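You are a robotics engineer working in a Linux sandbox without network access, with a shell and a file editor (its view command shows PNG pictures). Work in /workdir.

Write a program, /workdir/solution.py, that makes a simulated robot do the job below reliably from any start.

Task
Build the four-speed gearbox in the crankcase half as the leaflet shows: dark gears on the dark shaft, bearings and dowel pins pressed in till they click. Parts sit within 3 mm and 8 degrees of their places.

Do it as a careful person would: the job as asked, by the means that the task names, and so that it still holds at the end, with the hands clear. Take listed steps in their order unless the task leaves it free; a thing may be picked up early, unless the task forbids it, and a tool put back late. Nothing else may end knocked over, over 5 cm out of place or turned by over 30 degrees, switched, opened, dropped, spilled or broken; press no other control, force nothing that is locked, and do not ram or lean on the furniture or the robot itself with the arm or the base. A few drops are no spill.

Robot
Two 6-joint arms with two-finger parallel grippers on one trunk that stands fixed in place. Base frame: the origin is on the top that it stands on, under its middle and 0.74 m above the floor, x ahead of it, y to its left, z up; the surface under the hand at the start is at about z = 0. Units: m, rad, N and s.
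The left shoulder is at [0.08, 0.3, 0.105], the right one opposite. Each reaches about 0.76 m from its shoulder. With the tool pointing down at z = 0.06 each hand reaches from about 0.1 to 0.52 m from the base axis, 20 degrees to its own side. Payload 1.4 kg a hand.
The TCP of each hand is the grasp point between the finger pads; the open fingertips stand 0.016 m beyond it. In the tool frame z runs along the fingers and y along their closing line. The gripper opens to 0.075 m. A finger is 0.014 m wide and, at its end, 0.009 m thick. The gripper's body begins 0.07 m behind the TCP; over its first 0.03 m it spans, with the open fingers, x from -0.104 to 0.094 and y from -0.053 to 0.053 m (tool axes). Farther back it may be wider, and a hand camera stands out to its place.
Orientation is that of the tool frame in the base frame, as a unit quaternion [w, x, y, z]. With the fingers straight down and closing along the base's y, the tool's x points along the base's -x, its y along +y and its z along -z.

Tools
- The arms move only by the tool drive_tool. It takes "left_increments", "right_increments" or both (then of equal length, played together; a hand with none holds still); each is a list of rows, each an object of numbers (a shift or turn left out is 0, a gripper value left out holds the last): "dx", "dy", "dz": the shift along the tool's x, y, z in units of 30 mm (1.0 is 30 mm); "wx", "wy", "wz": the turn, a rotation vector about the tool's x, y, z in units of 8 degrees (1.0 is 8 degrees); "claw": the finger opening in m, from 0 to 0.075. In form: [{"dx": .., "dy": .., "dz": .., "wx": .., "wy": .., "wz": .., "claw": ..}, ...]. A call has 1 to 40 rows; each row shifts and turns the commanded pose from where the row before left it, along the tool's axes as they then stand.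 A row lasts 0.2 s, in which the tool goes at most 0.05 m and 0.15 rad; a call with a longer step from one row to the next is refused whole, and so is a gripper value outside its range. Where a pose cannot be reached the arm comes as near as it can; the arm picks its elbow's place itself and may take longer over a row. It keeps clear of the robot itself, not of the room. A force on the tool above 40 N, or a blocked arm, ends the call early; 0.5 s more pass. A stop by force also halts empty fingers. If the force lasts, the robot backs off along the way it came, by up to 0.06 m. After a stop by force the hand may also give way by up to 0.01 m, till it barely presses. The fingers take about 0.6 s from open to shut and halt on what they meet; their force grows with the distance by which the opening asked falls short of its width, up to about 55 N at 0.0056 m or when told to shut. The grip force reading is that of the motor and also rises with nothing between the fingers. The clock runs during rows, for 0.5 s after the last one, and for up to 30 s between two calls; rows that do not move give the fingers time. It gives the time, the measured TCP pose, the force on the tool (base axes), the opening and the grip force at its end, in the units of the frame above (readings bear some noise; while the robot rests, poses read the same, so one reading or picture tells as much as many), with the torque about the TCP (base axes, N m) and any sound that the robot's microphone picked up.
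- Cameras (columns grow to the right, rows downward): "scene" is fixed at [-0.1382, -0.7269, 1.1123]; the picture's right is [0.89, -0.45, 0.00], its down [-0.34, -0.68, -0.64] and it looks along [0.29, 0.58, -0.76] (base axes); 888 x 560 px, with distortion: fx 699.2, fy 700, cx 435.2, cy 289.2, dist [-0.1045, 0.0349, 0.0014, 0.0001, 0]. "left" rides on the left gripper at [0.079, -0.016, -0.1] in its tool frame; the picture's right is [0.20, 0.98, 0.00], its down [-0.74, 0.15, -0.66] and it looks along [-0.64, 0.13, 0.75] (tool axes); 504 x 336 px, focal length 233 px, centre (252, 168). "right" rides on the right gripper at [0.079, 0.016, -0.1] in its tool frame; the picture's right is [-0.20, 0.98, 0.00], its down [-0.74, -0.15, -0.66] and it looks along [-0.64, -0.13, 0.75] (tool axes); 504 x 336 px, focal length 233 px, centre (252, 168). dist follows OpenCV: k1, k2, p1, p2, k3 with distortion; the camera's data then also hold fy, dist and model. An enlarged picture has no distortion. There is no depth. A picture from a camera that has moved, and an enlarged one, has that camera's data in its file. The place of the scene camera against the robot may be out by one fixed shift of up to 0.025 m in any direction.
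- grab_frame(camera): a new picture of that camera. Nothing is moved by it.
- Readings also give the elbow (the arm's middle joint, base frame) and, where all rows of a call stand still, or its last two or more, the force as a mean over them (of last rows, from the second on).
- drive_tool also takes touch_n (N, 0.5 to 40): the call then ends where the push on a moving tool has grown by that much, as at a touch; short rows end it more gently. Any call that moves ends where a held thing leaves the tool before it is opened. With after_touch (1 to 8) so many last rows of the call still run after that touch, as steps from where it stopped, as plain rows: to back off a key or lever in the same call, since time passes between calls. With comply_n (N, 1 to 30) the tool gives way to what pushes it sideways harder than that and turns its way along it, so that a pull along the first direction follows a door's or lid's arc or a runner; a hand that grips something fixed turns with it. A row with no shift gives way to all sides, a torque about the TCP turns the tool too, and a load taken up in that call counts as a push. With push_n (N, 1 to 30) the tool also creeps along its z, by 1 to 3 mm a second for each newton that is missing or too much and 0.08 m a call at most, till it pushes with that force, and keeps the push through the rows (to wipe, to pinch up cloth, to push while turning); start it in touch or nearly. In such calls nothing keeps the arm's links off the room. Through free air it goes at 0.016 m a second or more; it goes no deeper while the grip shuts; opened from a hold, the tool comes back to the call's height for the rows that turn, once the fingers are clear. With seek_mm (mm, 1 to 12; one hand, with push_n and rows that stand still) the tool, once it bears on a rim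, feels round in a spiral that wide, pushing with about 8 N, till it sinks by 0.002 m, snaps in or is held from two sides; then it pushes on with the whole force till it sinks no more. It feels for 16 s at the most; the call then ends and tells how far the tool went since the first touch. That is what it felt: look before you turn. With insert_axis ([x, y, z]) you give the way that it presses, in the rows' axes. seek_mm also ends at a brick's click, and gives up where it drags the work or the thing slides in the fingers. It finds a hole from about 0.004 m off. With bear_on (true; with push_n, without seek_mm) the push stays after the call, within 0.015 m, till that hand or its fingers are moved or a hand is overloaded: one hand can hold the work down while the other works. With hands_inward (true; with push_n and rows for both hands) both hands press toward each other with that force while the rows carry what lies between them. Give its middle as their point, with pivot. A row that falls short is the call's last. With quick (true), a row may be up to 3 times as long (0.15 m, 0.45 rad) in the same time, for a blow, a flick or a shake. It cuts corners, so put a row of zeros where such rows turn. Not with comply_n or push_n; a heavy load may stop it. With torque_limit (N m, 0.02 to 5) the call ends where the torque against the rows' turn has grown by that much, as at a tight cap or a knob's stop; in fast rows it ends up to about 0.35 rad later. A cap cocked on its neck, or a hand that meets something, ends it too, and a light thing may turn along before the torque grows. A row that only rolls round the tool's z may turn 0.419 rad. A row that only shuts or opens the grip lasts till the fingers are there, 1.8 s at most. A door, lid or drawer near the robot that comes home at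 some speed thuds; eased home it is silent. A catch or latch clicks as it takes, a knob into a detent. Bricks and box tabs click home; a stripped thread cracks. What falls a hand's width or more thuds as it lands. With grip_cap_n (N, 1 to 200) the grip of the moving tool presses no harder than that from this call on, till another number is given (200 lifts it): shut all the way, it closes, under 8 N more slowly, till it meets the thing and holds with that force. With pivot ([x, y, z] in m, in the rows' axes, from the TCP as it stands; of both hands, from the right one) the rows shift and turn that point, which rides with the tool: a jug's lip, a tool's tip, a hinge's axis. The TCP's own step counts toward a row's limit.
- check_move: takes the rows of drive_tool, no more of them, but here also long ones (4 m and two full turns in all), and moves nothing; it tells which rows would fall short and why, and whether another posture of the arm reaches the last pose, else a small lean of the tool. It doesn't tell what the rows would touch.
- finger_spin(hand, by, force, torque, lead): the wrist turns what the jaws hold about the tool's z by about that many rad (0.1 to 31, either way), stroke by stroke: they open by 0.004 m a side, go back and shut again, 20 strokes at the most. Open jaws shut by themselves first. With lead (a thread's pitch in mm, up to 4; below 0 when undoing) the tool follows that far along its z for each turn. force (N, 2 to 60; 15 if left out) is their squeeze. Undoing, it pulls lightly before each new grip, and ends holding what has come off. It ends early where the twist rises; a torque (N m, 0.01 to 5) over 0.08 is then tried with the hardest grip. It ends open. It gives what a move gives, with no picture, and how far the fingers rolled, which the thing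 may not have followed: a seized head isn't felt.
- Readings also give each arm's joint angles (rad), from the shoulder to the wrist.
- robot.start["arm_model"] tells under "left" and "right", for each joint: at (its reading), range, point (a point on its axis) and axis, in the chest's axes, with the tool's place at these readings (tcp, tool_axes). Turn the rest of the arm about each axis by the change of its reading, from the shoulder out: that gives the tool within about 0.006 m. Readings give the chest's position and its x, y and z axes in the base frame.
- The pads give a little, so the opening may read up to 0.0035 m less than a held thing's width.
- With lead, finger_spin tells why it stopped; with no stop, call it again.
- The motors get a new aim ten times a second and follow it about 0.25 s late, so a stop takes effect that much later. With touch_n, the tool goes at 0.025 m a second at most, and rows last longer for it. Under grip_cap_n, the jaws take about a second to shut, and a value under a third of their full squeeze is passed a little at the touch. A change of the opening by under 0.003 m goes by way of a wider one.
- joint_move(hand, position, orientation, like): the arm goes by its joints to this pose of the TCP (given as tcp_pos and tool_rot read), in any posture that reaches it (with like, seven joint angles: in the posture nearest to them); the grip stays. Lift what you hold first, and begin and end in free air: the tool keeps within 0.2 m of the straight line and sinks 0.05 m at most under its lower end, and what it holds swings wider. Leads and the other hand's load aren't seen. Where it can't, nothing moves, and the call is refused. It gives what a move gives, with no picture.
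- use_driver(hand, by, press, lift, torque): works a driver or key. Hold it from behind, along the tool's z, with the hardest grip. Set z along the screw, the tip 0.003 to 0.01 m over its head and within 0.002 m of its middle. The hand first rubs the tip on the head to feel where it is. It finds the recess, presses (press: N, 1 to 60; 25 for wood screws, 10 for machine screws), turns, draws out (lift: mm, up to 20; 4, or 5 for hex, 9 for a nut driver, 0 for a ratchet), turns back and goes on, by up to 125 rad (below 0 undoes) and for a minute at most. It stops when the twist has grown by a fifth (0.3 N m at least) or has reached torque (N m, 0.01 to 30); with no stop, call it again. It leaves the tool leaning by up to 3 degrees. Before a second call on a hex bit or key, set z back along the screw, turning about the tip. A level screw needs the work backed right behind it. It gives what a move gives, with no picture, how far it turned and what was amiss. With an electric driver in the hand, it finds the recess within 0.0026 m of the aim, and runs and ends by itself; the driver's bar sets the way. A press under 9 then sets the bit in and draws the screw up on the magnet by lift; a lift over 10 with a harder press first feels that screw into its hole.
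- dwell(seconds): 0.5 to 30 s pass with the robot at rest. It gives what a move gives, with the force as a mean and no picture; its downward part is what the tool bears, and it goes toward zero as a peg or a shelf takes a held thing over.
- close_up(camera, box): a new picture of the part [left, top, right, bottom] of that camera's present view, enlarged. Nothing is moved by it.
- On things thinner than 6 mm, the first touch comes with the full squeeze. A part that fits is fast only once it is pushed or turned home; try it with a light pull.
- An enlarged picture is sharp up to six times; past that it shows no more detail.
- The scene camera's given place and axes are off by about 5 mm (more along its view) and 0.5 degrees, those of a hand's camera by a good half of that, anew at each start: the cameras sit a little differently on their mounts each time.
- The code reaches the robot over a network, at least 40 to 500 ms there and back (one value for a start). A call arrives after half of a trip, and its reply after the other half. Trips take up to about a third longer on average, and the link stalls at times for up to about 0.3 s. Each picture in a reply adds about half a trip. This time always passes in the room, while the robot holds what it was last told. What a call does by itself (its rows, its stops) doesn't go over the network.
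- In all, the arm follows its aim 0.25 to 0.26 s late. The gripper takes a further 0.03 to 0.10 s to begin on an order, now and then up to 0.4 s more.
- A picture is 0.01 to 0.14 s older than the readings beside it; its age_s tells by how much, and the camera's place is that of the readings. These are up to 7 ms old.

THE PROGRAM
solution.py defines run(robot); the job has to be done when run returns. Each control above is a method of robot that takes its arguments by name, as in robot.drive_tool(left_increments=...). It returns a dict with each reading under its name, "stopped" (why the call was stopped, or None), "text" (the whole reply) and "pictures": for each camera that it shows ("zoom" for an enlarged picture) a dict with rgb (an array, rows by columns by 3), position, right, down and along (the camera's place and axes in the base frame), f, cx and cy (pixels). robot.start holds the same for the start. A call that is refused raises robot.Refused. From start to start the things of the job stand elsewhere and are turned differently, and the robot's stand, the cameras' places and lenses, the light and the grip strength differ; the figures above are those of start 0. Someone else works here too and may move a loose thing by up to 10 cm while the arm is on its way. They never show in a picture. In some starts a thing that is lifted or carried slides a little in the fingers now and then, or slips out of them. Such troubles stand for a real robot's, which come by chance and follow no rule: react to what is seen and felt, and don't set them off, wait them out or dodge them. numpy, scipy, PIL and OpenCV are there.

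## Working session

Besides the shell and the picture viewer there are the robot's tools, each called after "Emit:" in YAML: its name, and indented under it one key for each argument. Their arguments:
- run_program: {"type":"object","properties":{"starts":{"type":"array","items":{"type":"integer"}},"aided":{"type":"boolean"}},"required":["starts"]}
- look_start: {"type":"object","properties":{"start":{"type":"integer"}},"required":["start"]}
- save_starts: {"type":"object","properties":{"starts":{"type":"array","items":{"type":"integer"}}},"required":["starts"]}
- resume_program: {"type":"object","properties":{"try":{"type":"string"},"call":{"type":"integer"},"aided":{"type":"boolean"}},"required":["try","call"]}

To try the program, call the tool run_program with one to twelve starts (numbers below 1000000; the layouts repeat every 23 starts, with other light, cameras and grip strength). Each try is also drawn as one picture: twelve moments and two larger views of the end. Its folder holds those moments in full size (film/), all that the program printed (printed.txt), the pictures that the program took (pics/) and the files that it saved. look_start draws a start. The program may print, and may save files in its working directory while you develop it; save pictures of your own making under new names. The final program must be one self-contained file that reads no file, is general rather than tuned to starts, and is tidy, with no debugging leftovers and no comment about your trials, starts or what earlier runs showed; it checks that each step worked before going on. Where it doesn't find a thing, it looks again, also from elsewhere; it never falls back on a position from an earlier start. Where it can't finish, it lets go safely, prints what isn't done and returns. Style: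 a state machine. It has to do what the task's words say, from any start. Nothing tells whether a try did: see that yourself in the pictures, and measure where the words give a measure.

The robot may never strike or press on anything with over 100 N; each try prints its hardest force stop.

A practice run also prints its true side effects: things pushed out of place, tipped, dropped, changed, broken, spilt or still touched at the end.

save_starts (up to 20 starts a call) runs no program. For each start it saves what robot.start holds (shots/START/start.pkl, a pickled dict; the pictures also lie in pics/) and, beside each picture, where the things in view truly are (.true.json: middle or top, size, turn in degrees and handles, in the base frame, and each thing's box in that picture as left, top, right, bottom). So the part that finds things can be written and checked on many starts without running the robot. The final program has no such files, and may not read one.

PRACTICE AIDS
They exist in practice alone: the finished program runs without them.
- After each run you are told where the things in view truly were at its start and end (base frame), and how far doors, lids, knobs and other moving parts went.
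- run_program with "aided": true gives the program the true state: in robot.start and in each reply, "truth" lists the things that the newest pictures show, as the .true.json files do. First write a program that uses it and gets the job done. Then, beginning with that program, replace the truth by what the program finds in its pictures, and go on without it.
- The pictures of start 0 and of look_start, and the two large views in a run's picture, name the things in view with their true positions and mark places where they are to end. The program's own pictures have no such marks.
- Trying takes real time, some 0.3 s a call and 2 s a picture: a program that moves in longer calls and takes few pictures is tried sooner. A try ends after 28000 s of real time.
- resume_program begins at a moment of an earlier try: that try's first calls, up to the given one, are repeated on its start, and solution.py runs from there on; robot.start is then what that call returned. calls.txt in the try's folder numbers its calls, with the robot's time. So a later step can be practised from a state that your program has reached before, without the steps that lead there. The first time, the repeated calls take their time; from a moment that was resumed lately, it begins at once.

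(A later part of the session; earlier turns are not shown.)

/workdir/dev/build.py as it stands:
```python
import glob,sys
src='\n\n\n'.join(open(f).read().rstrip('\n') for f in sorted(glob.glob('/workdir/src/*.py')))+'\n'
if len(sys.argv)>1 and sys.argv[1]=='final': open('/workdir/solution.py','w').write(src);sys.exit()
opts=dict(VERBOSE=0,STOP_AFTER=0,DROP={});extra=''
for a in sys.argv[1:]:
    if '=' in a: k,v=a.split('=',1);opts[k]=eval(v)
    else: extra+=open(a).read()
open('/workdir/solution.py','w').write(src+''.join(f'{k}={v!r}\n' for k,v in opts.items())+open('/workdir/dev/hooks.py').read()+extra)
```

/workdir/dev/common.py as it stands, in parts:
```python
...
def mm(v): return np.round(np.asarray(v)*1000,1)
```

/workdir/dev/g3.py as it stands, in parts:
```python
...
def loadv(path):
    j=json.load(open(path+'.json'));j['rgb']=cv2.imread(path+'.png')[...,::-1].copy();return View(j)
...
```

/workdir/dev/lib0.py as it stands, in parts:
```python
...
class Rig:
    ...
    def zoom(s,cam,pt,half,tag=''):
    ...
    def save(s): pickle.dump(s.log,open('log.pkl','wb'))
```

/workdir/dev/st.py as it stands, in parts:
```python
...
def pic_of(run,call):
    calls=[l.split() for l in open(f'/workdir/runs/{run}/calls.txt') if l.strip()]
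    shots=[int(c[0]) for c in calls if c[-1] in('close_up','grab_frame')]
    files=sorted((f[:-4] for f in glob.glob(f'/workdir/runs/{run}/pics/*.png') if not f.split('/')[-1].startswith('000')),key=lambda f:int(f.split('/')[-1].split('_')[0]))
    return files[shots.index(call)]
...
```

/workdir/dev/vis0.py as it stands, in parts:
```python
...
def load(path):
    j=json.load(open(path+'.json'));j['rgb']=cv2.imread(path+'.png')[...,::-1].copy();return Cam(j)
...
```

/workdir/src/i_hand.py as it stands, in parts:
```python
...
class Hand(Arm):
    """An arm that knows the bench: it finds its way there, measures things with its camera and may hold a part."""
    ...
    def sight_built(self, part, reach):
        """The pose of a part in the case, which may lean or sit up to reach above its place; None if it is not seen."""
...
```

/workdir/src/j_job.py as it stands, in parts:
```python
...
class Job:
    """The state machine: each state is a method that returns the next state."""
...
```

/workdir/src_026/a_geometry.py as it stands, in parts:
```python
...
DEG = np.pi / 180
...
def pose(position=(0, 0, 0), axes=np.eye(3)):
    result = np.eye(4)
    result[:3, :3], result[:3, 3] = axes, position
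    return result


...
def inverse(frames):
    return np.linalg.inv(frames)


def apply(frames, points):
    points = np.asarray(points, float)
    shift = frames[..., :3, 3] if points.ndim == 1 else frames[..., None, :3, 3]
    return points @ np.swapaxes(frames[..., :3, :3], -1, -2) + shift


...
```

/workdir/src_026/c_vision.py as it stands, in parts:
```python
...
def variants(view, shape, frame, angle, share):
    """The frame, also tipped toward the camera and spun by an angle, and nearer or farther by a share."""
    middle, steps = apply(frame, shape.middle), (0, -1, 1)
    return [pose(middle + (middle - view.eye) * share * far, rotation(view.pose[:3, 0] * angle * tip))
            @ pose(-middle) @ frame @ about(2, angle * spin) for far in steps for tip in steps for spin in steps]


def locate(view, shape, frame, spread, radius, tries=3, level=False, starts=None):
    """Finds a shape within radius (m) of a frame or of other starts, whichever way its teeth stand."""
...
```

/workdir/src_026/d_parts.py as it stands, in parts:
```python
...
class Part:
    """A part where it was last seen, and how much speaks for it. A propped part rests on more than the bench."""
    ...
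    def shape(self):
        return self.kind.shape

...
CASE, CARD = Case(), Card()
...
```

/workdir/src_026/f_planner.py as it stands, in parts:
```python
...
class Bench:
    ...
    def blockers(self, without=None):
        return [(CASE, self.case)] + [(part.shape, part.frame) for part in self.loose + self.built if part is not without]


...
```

View /tmp/notseen.png

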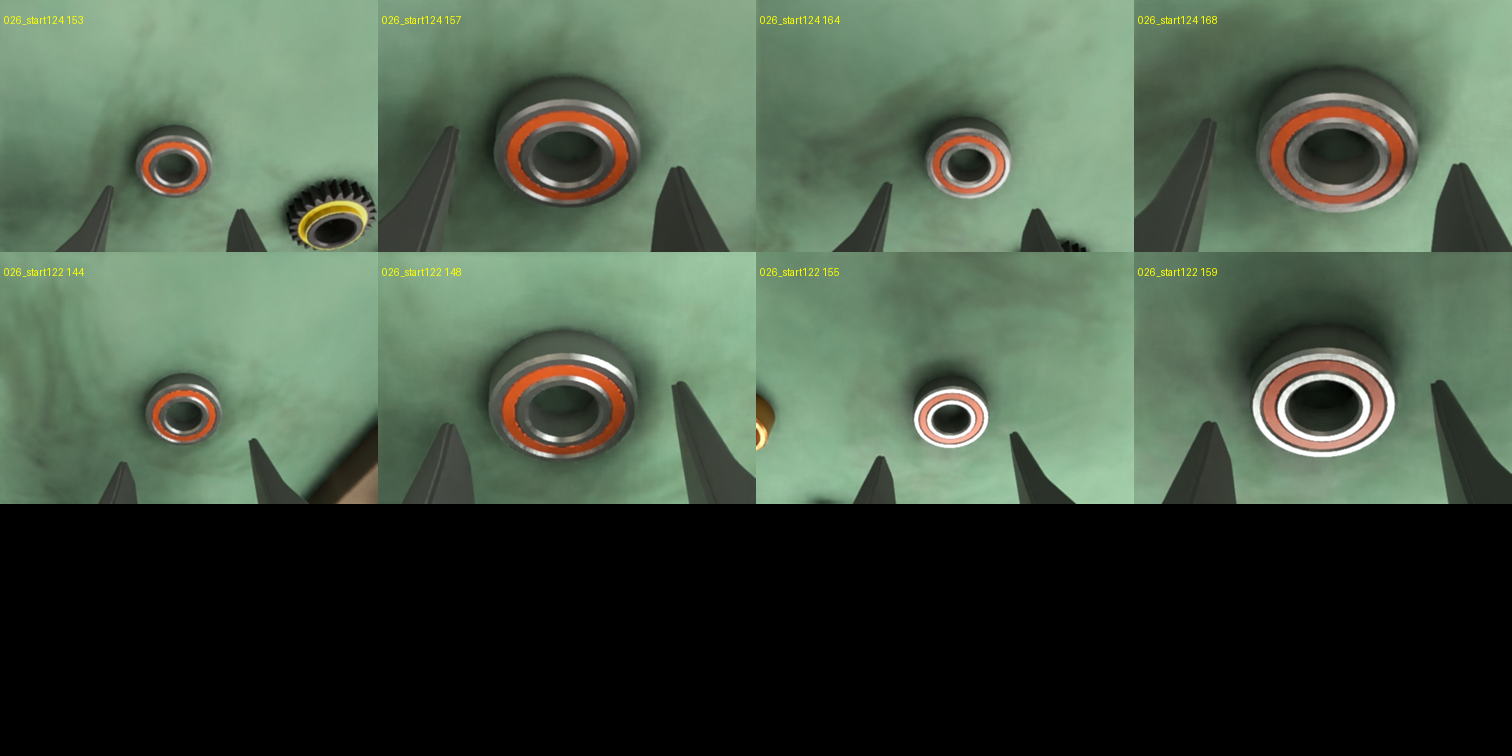

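```bash
cd /workdir/runs; for s in 128; do tail -n 75 026_start$s/calls.txt | awk '{print $1,$2,$4}' | awk 'BEGIN{p=""} {if($3!=p){printf "%s%s@%s:%s",(p==""?"":"x" n " "),$1,$2,substr($3,1,5); n=0} n++; p=$3} END{print "x" n}' | fold -w 200; done; cd ../dev; cat > r128.py <<'EOF'
from st import *
run='026_start128'
class R: start=pickle.load(open('/workdir/shots/13/start.pkl','rb'))
job=Job(R());b=job.bench;b.case=pose([.36,-.298,0]);b.card=b.case@pose([.185,0,0]);h=job.hands[1]
b.built=[Part(s.kind,b.case@s.spot) for s in job.steps]
calls=[l.split() for l in open(f'/workdir/runs/{run}/calls.txt') if l.strip()]
k=[i for i in range(len(calls)-70,len(calls)-5) if [c[-1][:5] for c in calls[i:i+6]]==['drive']+['close']*5]
for i in k:
    c=int(calls[i+1][0]);v=loadv(pic_of(run,c))
    fit=locate(v,CASE,b.case,Hand.CASE_SPREAD,0.04,6,starts=variants(v,CASE,b.case,4*DEG,0.05));fix=b.case@inverse(fit.frame)
    parts=[p for p in b.built if p.name in ("bronze bush", "kick shaft", "shift drum")]
    print(c,'case q',round(fit.quality,2))
    for j,p in enumerate(parts):
        z=loadv(pic_of(run,c+1+j));z.pose=fix@z.pose;z.blockers=b.blockers(p);h.view=lambda *a:z
        home=p.frame.copy();seen=h.sight_built(p,0)
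        print('   ',p.name,None if seen is None else mm(apply(seen,p.shape.middle)-apply(home,p.shape.middle)));p.frame=home
EOF
OMP_NUM_THREADS=1 python3 r128.py
```

```text
725@1308.9:closex1 726@1310.5:drivex12 738@1327.9:closex2 740@1333.5:drivex1 741@1333.9:closex5 746@1342.7:drivex1 747@1343.2:closex1 748@1345.0:drivex4 752@1349.5:closex1 753@1351.2:drivex8 761@1364.
3:closex5 766@1372.3:drivex1 767@1372.7:closex1 768@1374.5:drivex2 770@1376.5:closex1 771@1378.1:drivex7 778@1388.9:closex5 783@1395.8:drivex1 784@1396.2:closex1 785@1398.0:drivex3 788@1401.4:closex1 
789@1402.9:drivex5 794@1414.1:closex5 799@1421.8:drivex1
741 case q 0.4
    kick shaft [ 0.4  0.2 -0. ]
    bronze bush [-0.2  0.6  1.2]
    bronze bush [-0.7 -1.7  0.8]
    shift drum [ 0.5  0.3 -0. ]
761 case q 0.43
    kick shaft [ 0.4 -0.1 -0. ]
    bronze bush [-0.6  0.4  1.4]
    bronze bush [-0.5 -1.9  1.1]
    shift drum [ 0.9  0.  -0. ]
778 case q 0.43
    kick shaft [ 0.2 -0.2 -0. ]
    bronze bush [-0.2  0.3  1.1]
    bronze bush [-0.1 -2.   1. ]
    shift drum [ 1.  -0.6 -0. ]
794 case q 0.41
    kick shaft [ 0.4  0.3 -0. ]
    bronze bush [-0.4  0.5  1.2]
    bronze bush [-0.1 -1.7  1.1]
    shift drum [ 0.2  0.2 -0. ]
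```

```bash
cd /workdir; python3 dev/build.py final; python3 -m py_compile solution.py && diff src_026/final_026.txt solution.py; OMP_NUM_THREADS=1 python3 dev/mock.py 4 | tail -1; cp -r src src_027; cp solution.py src_027/final_027.txt
```

```text
1753c1753,1754
<     """Of parts that claim the same place, the one with the most evidence; share scales the room that each takes."""
---
>     """Of parts that claim the same place, the one with the most evidence; share scales the room that each takes.
>     A propped part that is seen convincingly may overlap a part of another kind."""
1755a1757
>     names, leaning = np.array([part.name for part in parts]), np.array([part.propped and convincing(part) for part in parts])
1757c1759,1760
<         if np.all(np.linalg.norm(places[kept] - places[index], axis=1) > share * (radii[kept] + radii[index])):
---
>         shares = np.where((leaning[kept] | leaning[index]) & (names[kept] != names[index]), 0.6 * share, share)
>         if np.all(np.linalg.norm(places[kept] - places[index], axis=1) > shares * (radii[kept] + radii[index])):
left 0 t 712.900000000013 real 38
```

Emit:
run_program:
  starts: [124,115,117,119,121,123,125,127,129,131,133,137]
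  aided: false

```text
start 124: the program ran to its end; ended at 1024 s after 735 calls; force stops 0; side effects: none; picture: runs/027_start124/film.png
truly, at the start (base frame, m): dark main shaft middle [0.441, -0.055, 0.054], turned -89.0 degrees; bright counter shaft middle [0.442, -0.11, 0.054], turned -89.0 degrees; shift drum middle [0.186, -0.139, 0.041], turned 171.0 degrees; kick starter shaft middle [0.537, -0.2, 0.055], turned -41.0 degrees; white-ringed bright gear middle [0.306, 0.292, 0.008], turned 63.0 degrees; red-ringed bright gear middle [0.501, 0.145, 0.008], turned 89.0 degrees; red-ringed dark gear middle [0.147, 0.339, 0.008], turned 73.0 degrees; yellow-ringed bright gear middle [0.104, 0.153, 0.008], turned -10.0 degrees; yellow-ringed dark gear middle [0.242, 0.062, 0.008], turned -59.0 degrees; blue-ringed bright gear middle [0.407, 0.431, 0.008], turned 70.0 degrees; blue-ringed dark gear middle [0.274, 0.408, 0.008], turned 112.0 degrees; spacer ring middle [0.476, 0.023, 0.005], turned -74.0 degrees; bronze bush middle [0.237, -0.09, 0.007], turned 84.0 degrees; spacer ring middle [0.345, -0.16, 0.005], turned -64.0 degrees; bronze bush middle [0.224, -0.297, 0.007], turned 84.0 degrees; shaft bearing middle [0.196, 0.243, 0.005], turned 113.0 degrees
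truly, at the end (base frame, m): dark main shaft middle [0.36, 0.142, 0.074], turned -90.0 degrees; bright counter shaft middle [0.36, 0.102, 0.074], turned -41.0 degrees; shift drum middle [0.408, 0.13, 0.067], turned -102.0 degrees; kick starter shaft middle [0.36, 0.055, 0.081], turned 7.0 degrees; white-ringed bright gear middle [0.36, 0.102, 0.043], turned 15.0 degrees; red-ringed bright gear middle [0.36, 0.102, 0.058], turned 5.0 degrees; red-ringed dark gear middle [0.36, 0.142, 0.058], turned 96.0 degrees; yellow-ringed bright gear middle [0.36, 0.102, 0.073], turned -46.0 degrees; yellow-ringed dark gear middle [0.36, 0.142, 0.073], turned -142.0 degrees; blue-ringed bright gear middle [0.359, 0.102, 0.088], turned -38.0 degrees; blue-ringed dark gear middle [0.36, 0.142, 0.088], turned 5.0 degrees; spacer ring middle [0.36, 0.142, 0.1], turned -159.0 degrees; bronze bush middle [0.36, 0.142, 0.112], turned -11.0 degrees; spacer ring middle [0.359, 0.102, 0.1], turned -112.0 degrees; bronze bush middle [0.36, 0.102, 0.112], turned -167.0 degrees; shaft bearing middle [0.36, 0.142, 0.031], turned 30.0 degrees

start 115: the program ran to its end; ended at 1127 s after 673 calls; force stops 0; side effects: none; picture: runs/027_start115/film.png
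truly, at the start (base frame, m): dark main shaft middle [0.454, -0.117, 0.054], turned -103.0 degrees; bright counter shaft middle [0.442, -0.17, 0.054], turned -103.0 degrees; shift drum middle [0.491, 0.189, 0.041], turned 25.0 degrees; kick starter shaft middle [0.128, -0.043, 0.055], turned -97.0 degrees; white-ringed bright gear middle [0.428, 0.307, 0.008], turned 132.0 degrees; red-ringed bright gear middle [0.2, 0.047, 0.008], turned -175.0 degrees; red-ringed dark gear middle [0.488, 0.405, 0.008], turned -76.0 degrees; yellow-ringed bright gear middle [0.221, 0.172, 0.008], turned -97.0 degrees; yellow-ringed dark gear middle [0.314, 0.418, 0.008], turned 12.0 degrees; blue-ringed bright gear middle [0.218, 0.43, 0.008], turned -145.0 degrees; spacer ring middle [0.245, -0.255, 0.005], turned 31.0 degrees; bronze bush middle [0.127, -0.142, 0.007], turned 177.0 degrees; spacer ring middle [0.175, -0.056, 0.005], turned 90.0 degrees; bronze bush middle [0.198, -0.154, 0.007], turned -169.0 degrees; shaft bearing middle [0.252, -0.108, 0.005], turned -18.0 degrees; dowel pin middle [0.504, 0.027, 0.011], turned 135.0 degrees
truly, at the end (base frame, m): dark main shaft middle [0.36, 0.142, 0.074], turned -80.0 degrees; bright counter shaft middle [0.36, 0.102, 0.074], turned -55.0 degrees; shift drum middle [0.408, 0.13, 0.067], turned 70.0 degrees; kick starter shaft middle [0.36, 0.055, 0.081], turned 22.0 degrees; white-ringed bright gear middle [0.36, 0.102, 0.043], turned 83.0 degrees; red-ringed bright gear middle [0.36, 0.102, 0.058], turned 160.0 degrees; red-ringed dark gear middle [0.36, 0.142, 0.058], turned -173.0 degrees; yellow-ringed bright gear middle [0.36, 0.102, 0.073], turned -166.0 degrees; yellow-ringed dark gear middle [0.36, 0.142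, 0.073], turned -97.0 degrees; blue-ringed bright gear middle [0.36, 0.102, 0.088], turned 71.0 degrees; blue-ringed dark gear middle [0.36, 0.142, 0.088], turned -156.0 degrees; spacer ring middle [0.36, 0.101, 0.1], turned 32.0 degrees; bronze bush middle [0.36, 0.102, 0.112], turned 129.0 degrees; spacer ring middle [0.36, 0.142, 0.1], turned 90.0 degrees; bronze bush middle [0.36, 0.142, 0.112], turned 178.0 degrees; dowel pin middle [0.33, 0.192, 0.052], turned 159.0 degrees
GRASP broken off, 1 parts placed: the part between the fingers is not seen
INSERT broken off, 16 parts placed: the shaft sticks

start 117: the program ran to its end; ended at 1200 s after 547 calls; force stops 0; side effects: none; picture: runs/027_start117/film.png
truly, at the start (base frame, m): dark main shaft middle [0.444, -0.455, 0.054], turned -88.0 degrees; bright counter shaft middle [0.446, -0.51, 0.054], turned -88.0 degrees; shift drum middle [0.219, -0.521, 0.041], turned 49.0 degrees; kick starter shaft middle [0.385, -0.704, 0.055], turned 8.0 degrees; white-ringed bright gear middle [0.167, -0.051, 0.008], turned -150.0 degrees; red-ringed bright gear middle [0.298, 0.084, 0.008], turned 122.0 degrees; red-ringed dark gear middle [0.389, -0.103, 0.008], turned 167.0 degrees; yellow-ringed bright gear middle [0.458, -0.095, 0.008], turned -120.0 degrees; yellow-ringed dark gear middle [0.326, -0.073, 0.008], turned -33.0 degrees; blue-ringed bright gear middle [0.222, -0.275, 0.008], turned 25.0 degrees; blue-ringed dark gear middle [0.213, -0.151, 0.008], turned 86.0 degrees; spacer ring middle [0.266, -0.34, 0.005], turned 173.0 degrees; bronze bush middle [0.234, -0.425, 0.007], turned -176.0 degrees; spacer ring middle [0.535, -0.679, 0.005], turned -105.0 degrees;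 shaft bearing middle [0.246, -0.211, 0.005], turned 117.0 degrees; dowel pin middle [0.551, -0.493, 0.011], turned 12.0 degrees
truly, at the end (base frame, m): dark main shaft middle [0.444, -0.455, 0.054], turned -88.0 degrees; bright counter shaft middle [0.446, -0.51, 0.054], turned -88.0 degrees; shift drum middle [0.219, -0.521, 0.041], turned 49.0 degrees; kick starter shaft middle [0.385, -0.704, 0.055], turned 8.0 degrees; white-ringed bright gear middle [0.167, -0.051, 0.008], turned -150.0 degrees; red-ringed dark gear middle [0.389, -0.103, 0.008], turned 167.0 degrees; yellow-ringed bright gear middle [0.458, -0.095, 0.008], turned -120.0 degrees; yellow-ringed dark gear middle [0.326, -0.073, 0.008], turned -33.0 degrees; blue-ringed bright gear middle [0.222, -0.275, 0.008], turned 25.0 degrees; blue-ringed dark gear middle [0.213, -0.151, 0.008], turned 86.0 degrees; spacer ring middle [0.266, -0.34, 0.005], turned 173.0 degrees; bronze bush middle [0.234, -0.425, 0.007], turned -176.0 degrees; spacer ring middle [0.535, -0.679, 0.005], turned -105.0 degrees; bronze bush middle [0.126, -0.424, 0.007], turned 70.0 degrees; shaft bearing middle [0.36, -0.258, 0.031], turned 57.0 degrees; dowel pin middle [0.551, -0.493, 0.011], turned 12.0 degrees
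GRASP broken off, 1 parts placed: the grip is not the part's width
GRASP broken off, 1 parts placed: the grip is not the part's width
GRASP broken off, 1 parts placed: the grip is not the part's width
GRASP broken off, 1 parts placed: the grip is not the part's width
GRASP broken off, 1 parts placed: the part between the fingers is not seen
GRASP broken off, 1 parts placed: the part between the fingers is not seen
Not done: bearing (counter) is not in place.
Not done: main shaft (main) is not in place.
Not done: counter shaft (counter) is not in place.
Not done: white bright gear (counter) is not in place.
Not done: kick shaft (kick) is not in place.
Not done: red dark gear (main) is not in place.
Not done: red bright gear (counter) is not in place.
Not done: yellow dark gear (main) is not in place.
Not done: yellow bright gear (counter) is not in place.
Not done: blue dark gear (main) is not in place.
Not done: blue bright gear (counter) is not in place.
Not done: spacer ring (main) is not in place.
Not done: spacer ring (counter) is not in place.
Not done: bronze bush (main) is not in place.
Not done: bronze bush (counter) is not in place.
Not done: shift drum (drum) is not in place.
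Not done: dowel pin (near pin) is not in place.
Not done: dowel pin (far pin) is not in place.

start 119: the program ran to its end; ended at 999 s after 704 calls; force stops 0; side effects: none; picture: runs/027_start119/film.png
truly, at the start (base frame, m): dark main shaft middle [0.476, -0.053, 0.054], turned -89.0 degrees; bright counter shaft middle [0.477, -0.108, 0.054], turned -89.0 degrees; shift drum middle [0.119, -0.101, 0.041], turned -146.0 degrees; kick starter shaft middle [0.581, -0.193, 0.055], turned -110.0 degrees; white-ringed bright gear middle [0.409, 0.305, 0.008], turned -2.0 degrees; red-ringed bright gear middle [0.217, 0.245, 0.008], turned -157.0 degrees; red-ringed dark gear middle [0.329, 0.335, 0.008], turned 62.0 degrees; yellow-ringed bright gear middle [0.236, 0.368, 0.008], turned 105.0 degrees; blue-ringed bright gear middle [0.411, 0.454, 0.008], turned -55.0 degrees; blue-ringed dark gear middle [0.409, 0.382, 0.008], turned 68.0 degrees; spacer ring middle [0.203, 0.022, 0.005], turned -148.0 degrees; bronze bush middle [0.376, -0.137, 0.007], turned 28.0 degrees; spacer ring middle [0.21, -0.195, 0.005], turned 159.0 degrees; bronze bush middle [0.663, -0.238, 0.007], turned -107.0 degrees; shaft bearing middle [0.224, 0.153, 0.005], turned 92.0 degrees; dowel pin middle [0.348, 0.254, 0.011], turned 100.0 degrees
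truly, at the end (base frame, m): dark main shaft middle [0.36, 0.142, 0.074], turned -101.0 degrees; bright counter shaft middle [0.36, 0.102, 0.074], turned -46.0 degrees; shift drum middle [0.408, 0.13, 0.067], turned -146.0 degrees; kick starter shaft middle [0.36, 0.055, 0.081], turned -62.0 degrees; white-ringed bright gear middle [0.36, 0.102, 0.043], turned -3.0 degrees; red-ringed bright gear middle [0.36, 0.102, 0.058], turned -58.0 degrees; red-ringed dark gear middle [0.36, 0.142, 0.058], turned -34.0 degrees; yellow-ringed bright gear middle [0.36, 0.102, 0.073], turned -28.0 degrees; yellow-ringed dark gear middle [0.36, 0.142, 0.073], turned 16.0 degrees; blue-ringed bright gear middle [0.36, 0.101, 0.088], turned -163.0 degrees; blue-ringed dark gear middle [0.36, 0.142, 0.088], turned -75.0 degrees; spacer ring middle [0.36, 0.142, 0.1], turned -171.0 degrees; bronze bush middle [0.36, 0.142, 0.112], turned -9.0 degrees; spacer ring middle [0.36, 0.101, 0.1], turned 171.0 degrees; bronze bush middle [0.359, 0.101, 0.112], turned -38.0 degrees; shaft bearing middle [0.36, 0.142, 0.031], turned 104.0 degrees

start 121: the program ran to its end; ended at 819 s after 616 calls; force stops 0; side effects: none; picture: runs/027_start121/film.png
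truly, at the start (base frame, m): dark main shaft middle [0.44, -0.457, 0.054], turned -87.0 degrees; bright counter shaft middle [0.443, -0.512, 0.054], turned -87.0 degrees; shift drum middle [0.218, -0.504, 0.041], turned -122.0 degrees; kick starter shaft middle [0.498, -0.393, 0.055], turned -1.0 degrees; white-ringed bright gear middle [0.27, 0.008, 0.008], turned -116.0 degrees; red-ringed bright gear middle [0.178, -0.188, 0.008], turned 48.0 degrees; red-ringed dark gear middle [0.488, 0.045, 0.008], turned 6.0 degrees; yellow-ringed bright gear middle [0.412, -0.107, 0.008], turned -120.0 degrees; yellow-ringed dark gear middle [0.253, -0.192, 0.008], turned -33.0 degrees; blue-ringed bright gear middle [0.47, -0.02, 0.008], turned -164.0 degrees; blue-ringed dark gear middle [0.215, -0.085, 0.008], turned 112.0 degrees; spacer ring middle [0.208, -0.67, 0.005], turned -19.0 degrees; bronze bush middle [0.172, -0.566, 0.007], turned -86.0 degrees; spacer ring middle [0.274, -0.727, 0.005], turned 121.0 degrees; bronze bush middle [0.302, -0.629, 0.007], turned 113.0 degrees; shaft bearing middle [0.252, -0.396, 0.005], turned 76.0 degrees
truly, at the end (base frame, m): dark main shaft middle [0.36, -0.258, 0.074], turned -99.0 degrees; bright counter shaft middle [0.36, -0.299, 0.074], turned -123.0 degrees; shift drum middle [0.408, -0.27, 0.067], turned -62.0 degrees; kick starter shaft middle [0.36, -0.345, 0.081], turned 23.0 degrees; white-ringed bright gear middle [0.36, -0.298, 0.043], turned 136.0 degrees; red-ringed bright gear middle [0.36, -0.299, 0.058], turned 120.0 degrees; red-ringed dark gear middle [0.36, -0.258, 0.058], turned 30.0 degrees; yellow-ringed bright gear middle [0.36, -0.299, 0.073], turned 133.0 degrees; yellow-ringed dark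 gear middle [0.36, -0.258, 0.073], turned 52.0 degrees; blue-ringed bright gear middle [0.36, -0.299, 0.088], turned -128.0 degrees; blue-ringed dark gear middle [0.36, -0.258, 0.088], turned 125.0 degrees; spacer ring middle [0.36, -0.258, 0.1], turned 102.0 degrees; bronze bush middle [0.359, -0.299, 0.112], turned 83.0 degrees; spacer ring middle [0.36, -0.299, 0.1], turned -107.0 degrees; bronze bush middle [0.36, -0.257, 0.112], turned -114.0 degrees; shaft bearing middle [0.36, -0.258, 0.031], turned -8.0 degrees

start 123: the program ran to its end; ended at 1086 s after 681 calls; force stops 0; side effects: none; picture: runs/027_start123/film.png
truly, at the start (base frame, m): dark main shaft middle [0.469, -0.449, 0.054], turned -92.0 degrees; bright counter shaft middle [0.467, -0.504, 0.054], turned -92.0 degrees; shift drum middle [0.323, -0.708, 0.041], turned 63.0 degrees; kick starter shaft middle [0.165, -0.553, 0.055], turned -16.0 degrees; white-ringed bright gear middle [0.448, -0.057, 0.008], turned 139.0 degrees; red-ringed bright gear middle [0.277, -0.072, 0.008], turned 170.0 degrees; red-ringed dark gear middle [0.488, -0.142, 0.008], turned 145.0 degrees; yellow-ringed bright gear middle [0.269, -0.172, 0.008], turned -23.0 degrees; yellow-ringed dark gear middle [0.498, -0.274, 0.008], turned 107.0 degrees; blue-ringed bright gear middle [0.368, 0.108, 0.008], turned -57.0 degrees; blue-ringed dark gear middle [0.125, -0.122, 0.008], turned 121.0 degrees; spacer ring middle [0.488, -0.383, 0.005], turned -9.0 degrees; bronze bush middle [0.246, -0.48, 0.007], turned 108.0 degrees; spacer ring middle [0.314, -0.529, 0.005], turned -65.0 degrees; bronze bush middle [0.272, -0.583, 0.007], turned 98.0 degrees; shaft bearing middle [0.241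, -0.672, 0.005], turned 31.0 degrees
truly, at the end (base frame, m): dark main shaft middle [0.36, -0.258, 0.074], turned -92.0 degrees; bright counter shaft middle [0.36, -0.299, 0.074], turned -114.0 degrees; shift drum middle [0.408, -0.27, 0.067], turned 99.0 degrees; kick starter shaft middle [0.36, -0.345, 0.081], turned 80.0 degrees; white-ringed bright gear middle [0.36, -0.298, 0.043], turned 31.0 degrees; red-ringed bright gear middle [0.36, -0.299, 0.058], turned -154.0 degrees; red-ringed dark gear middle [0.36, -0.257, 0.058], turned 134.0 degrees; yellow-ringed bright gear middle [0.36, -0.299, 0.073], turned 133.0 degrees; yellow-ringed dark gear middle [0.36, -0.257, 0.073], turned -156.0 degrees; blue-ringed bright gear middle [0.36, -0.299, 0.088], turned 172.0 degrees; blue-ringed dark gear middle [0.36, -0.257, 0.088], turned -178.0 degrees; spacer ring middle [0.359, -0.3, 0.1], turned 64.0 degrees; bronze bush middle [0.36, -0.257, 0.112], turned -157.0 degrees; spacer ring middle [0.36, -0.257, 0.1], turned 32.0 degrees; bronze bush middle [0.36, -0.299, 0.112], turned -117.0 degrees; dowel pin middle [0.33, -0.208, 0.052], turned 176.0 degrees
GRASP broken off, 1 parts placed: the part between the fingers is not seen
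INSERT broken off, 16 parts placed: the shaft sticks

start 125: the program ran to its end; ended at 1432 s after 847 calls; force stops 0; side effects: none; picture: runs/027_start125/film.png
truly, at the start (base frame, m): dark main shaft middle [0.465, -0.47, 0.054], turned -90.0 degrees; bright counter shaft middle [0.465, -0.525, 0.054], turned -90.0 degrees; shift drum middle [0.291, -0.457, 0.041], turned -150.0 degrees; kick starter shaft middle [0.494, -0.388, 0.055], turned -145.0 degrees; white-ringed bright gear middle [0.353, -0.04, 0.008], turned -95.0 degrees; red-ringed bright gear middle [0.586, 0.092, 0.008], turned -93.0 degrees; red-ringed dark gear middle [0.413, -0.141, 0.008], turned -75.0 degrees; yellow-ringed bright gear middle [0.189, -0.145, 0.008], turned 38.0 degrees; yellow-ringed dark gear middle [0.179, -0.073, 0.008], turned -6.0 degrees; blue-ringed bright gear middle [0.511, 0.005, 0.008], turned 65.0 degrees; blue-ringed dark gear middle [0.48, 0.077, 0.008], turned -7.0 degrees; spacer ring middle [0.17, -0.429, 0.005], turned 60.0 degrees; bronze bush middle [0.279, -0.547, 0.007], turned -163.0 degrees; spacer ring middle [0.25, -0.4, 0.005], turned -176.0 degrees; bronze bush middle [0.614, -0.594, 0.007], turned 106.0 degrees; shaft bearing middle [0.243, -0.349, 0.005], turned 51.0 degrees
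truly, at the end (base frame, m): dark main shaft middle [0.36, -0.258, 0.074], turned -91.0 degrees; bright counter shaft middle [0.36, -0.298, 0.074], turned -102.0 degrees; shift drum middle [0.408, -0.27, 0.067], turned -103.0 degrees; kick starter shaft middle [0.36, -0.345, 0.081], turned -109.0 degrees; white-ringed bright gear middle [0.36, -0.298, 0.043], turned 168.0 degrees; red-ringed bright gear middle [0.36, -0.298, 0.058], turned -106.0 degrees; red-ringed dark gear middle [0.36, -0.258, 0.058], turned -52.0 degrees; yellow-ringed bright gear middle [0.36, -0.298, 0.073], turned -82.0 degrees; yellow-ringed dark gear middle [0.36, -0.258, 0.073], turned 18.0 degrees; blue-ringed bright gear middle [0.36, -0.298, 0.088], turned 125.0 degrees; blue-ringed dark gear middle [0.36, -0.258, 0.088], turned 28.0 degrees; spacer ring middle [0.36, -0.258, 0.1], turned -132.0 degrees; bronze bush middle [0.36, -0.257, 0.112], turned -55.0 degrees; spacer ring middle [0.36, -0.298, 0.1], turned 17.0 degrees; bronze bush middle [0.36, -0.297, 0.112], turned -133.0 degrees; shaft bearing middle [0.36, -0.258, 0.031], turned -105.0 degrees

start 127: the program ran to its end; ended at 1519 s after 775 calls; force stops 0; side effects: none; picture: runs/027_start127/film.png
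truly, at the start (base frame, m): dark main shaft middle [0.462, -0.058, 0.054], turned -90.0 degrees; bright counter shaft middle [0.462, -0.113, 0.054], turned -90.0 degrees; shift drum middle [0.434, -0.308, 0.016], turned 176.0 degrees; kick starter shaft middle [0.086, -0.008, 0.055], turned -114.0 degrees; white-ringed bright gear middle [0.295, 0.321, 0.008], turned 155.0 degrees; red-ringed bright gear middle [0.499, 0.364, 0.008], turned 155.0 degrees; red-ringed dark gear middle [0.398, 0.405, 0.008], turned 45.0 degrees; yellow-ringed bright gear middle [0.484, 0.525, 0.008], turned 131.0 degrees; yellow-ringed dark gear middle [0.2, 0.032, 0.008], turned 53.0 degrees; blue-ringed bright gear middle [0.43, 0.315, 0.008], turned 90.0 degrees; blue-ringed dark gear middle [0.15, 0.379, 0.008], turned -95.0 degrees; spacer ring middle [0.543, -0.178, 0.005], turned 95.0 degrees; bronze bush middle [0.518, -0.285, 0.007], turned -10.0 degrees; spacer ring middle [0.245, -0.043, 0.005], turned -102.0 degrees; bronze bush middle [0.592, -0.241, 0.007], turned 65.0 degrees; shaft bearing middle [0.332, -0.283, 0.005], turned -69.0 degrees
truly, at the end (base frame, m): dark main shaft middle [0.36, 0.142, 0.074], turned -90.0 degrees; bright counter shaft middle [0.36, 0.102, 0.074], turned -48.0 degrees; shift drum middle [0.408, 0.13, 0.067], turned -164.0 degrees; kick starter shaft middle [0.36, 0.055, 0.081], turned -66.0 degrees; white-ringed bright gear middle [0.36, 0.102, 0.043], turned 108.0 degrees; red-ringed bright gear middle [0.36, 0.102, 0.058], turned 47.0 degrees; red-ringed dark gear middle [0.36, 0.142, 0.058], turned -51.0 degrees; yellow-ringed bright gear middle [0.36, 0.102, 0.073], turned 23.0 degrees; yellow-ringed dark gear middle [0.36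, 0.142, 0.073], turned 41.0 degrees; blue-ringed bright gear middle [0.359, 0.102, 0.088], turned 19.0 degrees; blue-ringed dark gear middle [0.36, 0.142, 0.088], turned 1.0 degrees; spacer ring middle [0.359, 0.102, 0.1], turned 178.0 degrees; bronze bush middle [0.36, 0.102, 0.112], turned 99.0 degrees; spacer ring middle [0.36, 0.142, 0.1], turned -102.0 degrees; bronze bush middle [0.36, 0.142, 0.112], turned 137.0 degrees; dowel pin middle [0.33, 0.192, 0.052], turned 53.0 degrees
SET_DOWN broken off, 16 parts placed: stopped in row 2 (right hand): the held thing left the tool; the commanded pose is now the measured one

start 129: the program ran to its end; ended at 961 s after 739 calls; force stops 0; side effects: none; picture: runs/027_start129/film.png
truly, at the start (base frame, m): dark main shaft middle [0.44, -0.448, 0.054], turned -88.0 degrees; bright counter shaft middle [0.442, -0.503, 0.054], turned -88.0 degrees; shift drum middle [0.319, -0.419, 0.041], turned 145.0 degrees; kick starter shaft middle [0.592, -0.588, 0.055], turned -91.0 degrees; white-ringed bright gear middle [0.273, -0.104, 0.008], turned -131.0 degrees; red-ringed bright gear middle [0.503, -0.209, 0.008], turned 134.0 degrees; red-ringed dark gear middle [0.501, -0.065, 0.008], turned 160.0 degrees; yellow-ringed bright gear middle [0.2, -0.2, 0.008], turned -57.0 degrees; yellow-ringed dark gear middle [0.293, -0.006, 0.008], turned -173.0 degrees; blue-ringed bright gear middle [0.394, -0.016, 0.008], turned -35.0 degrees; blue-ringed dark gear middle [0.466, 0.093, 0.008], turned -177.0 degrees; spacer ring middle [0.209, -0.263, 0.005], turned -100.0 degrees; bronze bush middle [0.21, -0.689, 0.007], turned 179.0 degrees; spacer ring middle [0.282, -0.66, 0.005], turned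 -5.0 degrees; bronze bush middle [0.23, -0.596, 0.007], turned -42.0 degrees; shaft bearing middle [0.299, -0.527, 0.005], turned -79.0 degrees
truly, at the end (base frame, m): dark main shaft middle [0.36, -0.257, 0.074], turned -77.0 degrees; bright counter shaft middle [0.36, -0.298, 0.074], turned -122.0 degrees; shift drum middle [0.408, -0.27, 0.067], turned -131.0 degrees; kick starter shaft middle [0.36, -0.345, 0.081], turned -26.0 degrees; white-ringed bright gear middle [0.36, -0.298, 0.043], turned -106.0 degrees; red-ringed bright gear middle [0.36, -0.298, 0.058], turned -141.0 degrees; red-ringed dark gear middle [0.36, -0.258, 0.058], turned -175.0 degrees; yellow-ringed bright gear middle [0.36, -0.297, 0.073], turned 136.0 degrees; yellow-ringed dark gear middle [0.36, -0.257, 0.073], turned -160.0 degrees; blue-ringed bright gear middle [0.36, -0.297, 0.088], turned -166.0 degrees; blue-ringed dark gear middle [0.36, -0.257, 0.088], turned -153.0 degrees; spacer ring middle [0.36, -0.297, 0.1], turned 8.0 degrees; bronze bush middle [0.36, -0.297, 0.112], turned 168.0 degrees; spacer ring middle [0.36, -0.257, 0.1], turned 127.0 degrees; bronze bush middle [0.36, -0.257, 0.112], turned 75.0 degrees; shaft bearing middle [0.36, -0.258, 0.031], turned -126.0 degrees
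GRASP broken off, 0 parts placed: the part between the fingers is not seen
GRASP broken off, 1 parts placed: the part between the fingers is not seen
GRASP broken off, 1 parts placed: the part between the fingers is not seen
GRASP broken off, 1 parts placed: the part between the fingers is not seen

start 131: the program ran to its end; ended at 1306 s after 779 calls; force stops 0; side effects: none; picture: runs/027_start131/film.png
truly, at the start (base frame, m): dark main shaft middle [0.454, -0.459, 0.054], turned -95.0 degrees; bright counter shaft middle [0.449, -0.513, 0.054], turned -95.0 degrees; shift drum middle [0.246, -0.467, 0.041], turned -144.0 degrees; kick starter shaft middle [0.6, -0.614, 0.055], turned 60.0 degrees; white-ringed bright gear middle [0.401, -0.045, 0.008], turned -39.0 degrees; red-ringed bright gear middle [0.174, 0.005, 0.008], turned 32.0 degrees; red-ringed dark gear middle [0.546, 0.088, 0.008], turned 2.0 degrees; yellow-ringed bright gear middle [0.172, -0.23, 0.008], turned 140.0 degrees; yellow-ringed dark gear middle [0.172, -0.083, 0.008], turned 42.0 degrees; blue-ringed bright gear middle [0.226, -0.149, 0.008], turned -77.0 degrees; blue-ringed dark gear middle [0.508, -0.056, 0.008], turned -163.0 degrees; spacer ring middle [0.341, -0.444, 0.005], turned -27.0 degrees; bronze bush middle [0.422, -0.712, 0.007], turned -11.0 degrees; spacer ring middle [0.167, -0.696, 0.005], turned 58.0 degrees; bronze bush middle [0.188, -0.47, 0.007], turned 91.0 degrees; shaft bearing middle [0.234, -0.6, 0.005], turned -113.0 degrees
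truly, at the end (base frame, m): dark main shaft middle [0.36, -0.258, 0.074], turned -95.0 degrees; bright counter shaft middle [0.361, -0.299, 0.074], turned -95.0 degrees; shift drum middle [0.408, -0.27, 0.067], turned -93.0 degrees; kick starter shaft middle [0.36, -0.345, 0.081], turned 105.0 degrees; white-ringed bright gear middle [0.36, -0.299, 0.043], turned -126.0 degrees; red-ringed bright gear middle [0.36, -0.299, 0.058], turned 8.0 degrees; red-ringed dark gear middle [0.36, -0.258, 0.058], turned -35.0 degrees; yellow-ringed bright gear middle [0.361, -0.299, 0.073], turned -148.0 degrees; yellow-ringed dark gear middle [0.36, -0.258, 0.073], turned 41.0 degrees; blue-ringed bright gear middle [0.361, -0.299, 0.088], turned -172.0 degrees; blue-ringed dark gear middle [0.36, -0.257, 0.088], turned -116.0 degrees; spacer ring middle [0.361, -0.3, 0.1], turned -14.0 degrees; bronze bush middle [0.361, -0.299, 0.112], turned -22.0 degrees; spacer ring middle [0.36, -0.257, 0.1], turned -169.0 degrees; bronze bush middle [0.36, -0.258, 0.112], turned -5.0 degrees; shaft bearing middle [0.36, -0.258, 0.031], turned -138.0 degrees
GRASP broken off, 3 parts placed: the part between the fingers is not seen
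CARRY broken off, 5 parts placed: stopped in row 1 (right hand): the held thing left the tool; the commanded pose is now the measured one
CARRY broken off, 11 parts placed: stopped in row 1 (right hand): the held thing left the tool; the commanded pose is now the measured one

start 133: the program ran to its end; ended at 941 s after 692 calls; force stops 0; side effects: none; picture: runs/027_start133/film.png
truly, at the start (base frame, m): dark main shaft middle [0.376, -0.598, 0.054], turned -87.0 degrees; bright counter shaft middle [0.378, -0.653, 0.054], turned -87.0 degrees; shift drum middle [0.478, -0.68, 0.041], turned 40.0 degrees; kick starter shaft middle [0.213, -0.803, 0.055], turned 67.0 degrees; white-ringed bright gear middle [0.456, -0.094, 0.008], turned 147.0 degrees; red-ringed bright gear middle [0.312, -0.102, 0.008], turned 87.0 degrees; red-ringed dark gear middle [0.257, -0.217, 0.008], turned -44.0 degrees; yellow-ringed bright gear middle [0.408, -0.199, 0.008], turned -22.0 degrees; yellow-ringed dark gear middle [0.183, -0.098, 0.008], turned 171.0 degrees; blue-ringed bright gear middle [0.113, -0.171, 0.008], turned -130.0 degrees; blue-ringed dark gear middle [0.187, -0.335, 0.008], turned -119.0 degrees; spacer ring middle [0.171, -0.452, 0.005], turned -145.0 degrees; bronze bush middle [0.226, -0.42, 0.007], turned 6.0 degrees; spacer ring middle [0.267, -0.543, 0.005], turned 56.0 degrees; bronze bush middle [0.193, -0.515, 0.007], turned -123.0 degrees; shaft bearing middle [0.273, -0.644, 0.005], turned 47.0 degrees
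truly, at the end (base frame, m): dark main shaft middle [0.36, -0.358, 0.074], turned -27.0 degrees; bright counter shaft middle [0.36, -0.398, 0.074], turned -97.0 degrees; shift drum middle [0.408, -0.37, 0.067], turned 112.0 degrees; kick starter shaft middle [0.36, -0.445, 0.081], turned 165.0 degrees; white-ringed bright gear middle [0.36, -0.398, 0.043], turned 76.0 degrees; red-ringed bright gear middle [0.36, -0.398, 0.058], turned 136.0 degrees; red-ringed dark gear middle [0.36, -0.358, 0.058], turned 16.0 degrees; yellow-ringed bright gear middle [0.36, -0.398, 0.073], turned -118.0 degrees; yellow-ringed dark gear middle [0.36, -0.358, 0.073], turned -141.0 degrees; blue-ringed bright gear middle [0.36, -0.398, 0.088], turned 87.0 degrees; blue-ringed dark gear middle [0.36, -0.358, 0.088], turned -143.0 degrees; spacer ring middle [0.36, -0.358, 0.1], turned -1.0 degrees; bronze bush middle [0.36, -0.399, 0.112], turned -7.0 degrees; spacer ring middle [0.36, -0.398, 0.1], turned 8.0 degrees; bronze bush middle [0.36, -0.358, 0.112], turned -147.0 degrees; dowel pin middle [0.33, -0.308, 0.052], turned -119.0 degrees
GRASP broken off, 1 parts placed: the part has slipped out

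start 137: the program ran to its end; ended at 1182 s after 732 calls; force stops 0; side effects: none; picture: runs/027_start137/film.png
truly, at the start (base frame, m): dark main shaft middle [0.484, -0.071, 0.054], turned -91.0 degrees; bright counter shaft middle [0.483, -0.126, 0.054], turned -91.0 degrees; shift drum middle [0.187, 0.05, 0.041], turned 66.0 degrees; kick starter shaft middle [0.245, -0.299, 0.055], turned -126.0 degrees; white-ringed bright gear middle [0.283, 0.464, 0.008], turned 77.0 degrees; red-ringed bright gear middle [0.152, 0.227, 0.008], turned -136.0 degrees; red-ringed dark gear middle [0.384, 0.388, 0.008], turned 111.0 degrees; yellow-ringed bright gear middle [0.257, 0.107, 0.008], turned -8.0 degrees; yellow-ringed dark gear middle [0.353, 0.298, 0.008], turned 102.0 degrees; blue-ringed bright gear middle [0.252, 0.307, 0.008], turned -93.0 degrees; blue-ringed dark gear middle [0.468, 0.418, 0.008], turned 47.0 degrees; spacer ring middle [0.258, -0.043, 0.005], turned -63.0 degrees; bronze bush middle [0.067, -0.137, 0.007], turned -29.0 degrees; spacer ring middle [0.514, 0.056, 0.005], turned -170.0 degrees; bronze bush middle [0.161, -0.102, 0.007], turned -73.0 degrees; shaft bearing middle [0.427, 0.275, 0.005], turned 80.0 degrees
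truly, at the end (base frame, m): dark main shaft middle [0.36, 0.142, 0.074], turned -91.0 degrees; bright counter shaft middle [0.36, 0.102, 0.074], turned -55.0 degrees; shift drum middle [0.408, 0.13, 0.067], turned 102.0 degrees; kick starter shaft middle [0.36, 0.055, 0.081], turned -58.0 degrees; white-ringed bright gear middle [0.36, 0.102, 0.043], turned -7.0 degrees; red-ringed bright gear middle [0.36, 0.102, 0.058], turned 140.0 degrees; red-ringed dark gear middle [0.36, 0.142, 0.058], turned 16.0 degrees; yellow-ringed bright gear middle [0.36, 0.102, 0.073], turned -94.0 degrees; yellow-ringed dark gear middle [0.36, 0.142, 0.073], turned 18.0 degrees; blue-ringed bright gear middle [0.36, 0.102, 0.088], turned 173.0 degrees; blue-ringed dark gear middle [0.36, 0.143, 0.088], turned -49.0 degrees; spacer ring middle [0.36, 0.142, 0.1], turned -51.0 degrees; bronze bush middle [0.36, 0.102, 0.112], turned -126.0 degrees; spacer ring middle [0.36, 0.102, 0.1], turned 106.0 degrees; bronze bush middle [0.36, 0.142, 0.112], turned -145.0 degrees; shaft bearing middle [0.36, 0.142, 0.031], turned 5.0 degrees
```

```bash
cd /workdir/runs; cat > ../dev/pins.py <<'EOF'
from PIL import Image, ImageDraw
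import glob,json,sys,numpy as np
run=sys.argv[1];S=[int(a) for a in sys.argv[2:]]
off=lambda s:-.5 if s%23 in(11,18) else 0 if s%23 in(0,1,4,5,9,12,17,19,20,21,22) else -.4
out=Image.new('RGB',(1512,168*((len(S)+1)//2)))
for k,s in enumerate(S):
    F=sorted(glob.glob(f'/workdir/runs/{run}_start{s}/pics/*zoom.png'),key=lambda f:int(f.split('/')[-1].split('_')[0]))
    def miss(f,p):
        d=json.load(open(f[:-4]+'.json'));w,h=Image.open(f).size
        ray=np.array(d['along'])+np.array(d['right'])*(w/2-d['cx'])/d['f']+np.array(d['down'])*(h/2-d['cy'])/d['f'];ray/=np.linalg.norm(ray)
        v=np.array(p)-d['position'];return np.linalg.norm(v-ray*(v@ray))<.03 and d['f']>450 and np.linalg.norm(v)<.2
    near=[f for f in F[:-5] if miss(f,[.33,.192+off(s),.055])];far=[f for f in F[:-5] if miss(f,[.41,.034+off(s),.055])]
    for j,f in enumerate([near[-1],far[-1],F[-5]]):
        x,y=k%2*756+j*252,k//2*168
        out.paste(Image.open(f).resize((252,168)),(x,y));ImageDraw.Draw(out).text((x+4,y+10),f"{s} {f.split('/')[-1][:3]} {['near','far','end'][j]}",fill='yellow')
out.save(f'/tmp/pins_{run}.png')
EOF
python3 ../dev/pins.py 027 124 115 119 121 123 125 127 129 131 133 137; cd 027_start117; awk '{print $1,$2,$4}' calls.txt | head -330 | awk 'BEGIN{p=""} {if($3!=p){printf "%s%s@%s:%s",(p==""?"":"x" n " "),$1,int($2),substr($3,1,2); n=0} n++; p=$3} END{print "x" n}' | fold -w 200
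```

```text
1@5:drx2 3@10:grx1 4@11:clx1 5@12:grx1 6@12:clx9 15@46:drx2 17@50:clx8 25@77:drx2 27@81:clx11 38@109:drx3 41@117:grx1 42@117:clx2 44@122:drx1 45@123:clx4 49@130:drx1 50@131:grx1 51@131:clx2 53@136:drx
1 54@136:clx2 56@144:drx1 57@144:grx1 58@144:clx2 60@148:drx1 61@149:grx1 62@154:drx1 63@154:grx1 64@154:clx2 66@160:drx1 67@161:clx1 68@168:drx1 69@168:grx1 70@168:clx2 72@172:drx1 73@172:clx1 74@176
:drx1 75@176:grx1 76@176:clx2 78@180:drx1 79@180:clx1 80@186:drx2 82@191:grx1 83@191:clx2 85@197:drx1 86@197:clx1 87@206:drx2 89@210:grx1 90@210:clx2 92@214:drx1 93@214:clx1 94@219:drx1 95@219:grx1 96
@219:clx2 98@223:drx1 99@224:clx2 101@229:drx1 102@229:grx1 103@230:clx2 105@234:drx1 106@235:clx3 109@241:drx1 110@241:grx1 111@241:clx2 113@246:drx1 114@246:clx2 116@251:drx1 117@251:grx1 118@252:cl
x2 120@255:drx1 121@256:clx2 123@260:drx1 124@260:grx1 125@261:clx2 127@265:drx1 128@265:clx2 130@270:drx1 131@270:grx1 132@270:clx2 134@274:drx1 135@274:clx1 136@279:drx1 137@279:grx1 138@279:clx2 14
0@284:drx1 141@284:clx1 142@290:drx1 143@290:grx1 144@290:clx2 146@295:drx1 147@295:clx2 149@300:drx1 150@300:grx1 151@301:clx2 153@305:drx1 154@305:clx1 155@310:drx1 156@311:grx1 157@311:clx2 159@316
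:drx1 160@316:clx1 161@322:drx1 162@322:grx1 163@322:clx2 165@329:drx1 166@329:clx1 167@336:drx1 168@337:grx1 169@337:clx2 171@342:drx1 172@343:clx1 173@349:drx1 174@349:grx1 175@349:clx2 177@354:drx1
 178@355:clx1 179@361:drx1 180@361:grx1 181@362:clx2 183@366:drx1 184@366:clx1 185@371:drx1 186@371:grx1 187@371:clx2 189@377:drx1 190@377:clx1 191@384:drx1 192@384:grx1 193@385:clx2 195@391:drx1 196@
391:clx1 197@398:drx1 198@398:grx1 199@398:clx2 201@404:drx1 202@404:clx1 203@410:drx1 204@410:grx1 205@410:clx2 207@414:drx1 208@415:clx1 209@419:drx1 210@419:grx1 211@420:clx2 213@425:drx1 214@425:c
lx1 215@430:drx1 216@431:grx1 217@431:clx2 219@435:drx1 220@435:clx2 222@441:drx1 223@441:grx1 224@441:clx2 226@448:drx1 227@448:clx1 228@455:drx1 229@455:grx1 230@456:clx2 232@461:drx1 233@461:clx1 2
34@467:drx1 235@467:grx1 236@467:clx2 238@472:drx1 239@472:clx1 240@478:drx1 241@478:grx1 242@478:clx2 244@482:drx1 245@483:clx1 246@487:drx1 247@488:grx1 248@488:clx2 250@492:drx1 251@492:clx1 252@49
6:drx1 253@497:grx1 254@497:clx2 256@502:drx1 257@502:clx1 258@508:drx1 259@508:grx1 260@509:clx2 262@515:drx1 263@515:clx1 264@522:drx1 265@522:grx1 266@523:clx2 268@527:drx1 269@527:clx1 270@532:drx
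1 271@532:grx1 272@533:clx2 274@537:drx1 275@537:clx1 276@543:drx1 277@544:grx1 278@544:clx2 280@546:jox1 281@550:drx1 282@550:clx1 283@554:drx1 284@554:clx2 286@563:drx1 287@563:clx2 289@574:drx1 290
@574:clx3 293@584:drx2 295@589:clx6 301@621:drx2 303@625:clx6 309@656:drx2 311@660:clx6 317@692:drx2 319@696:jox1 320@700:drx1 321@700:clx1 322@703:drx1 323@704:clx2 325@713:drx1 326@713:clx2 328@724:
drx1 329@724:clx2
```

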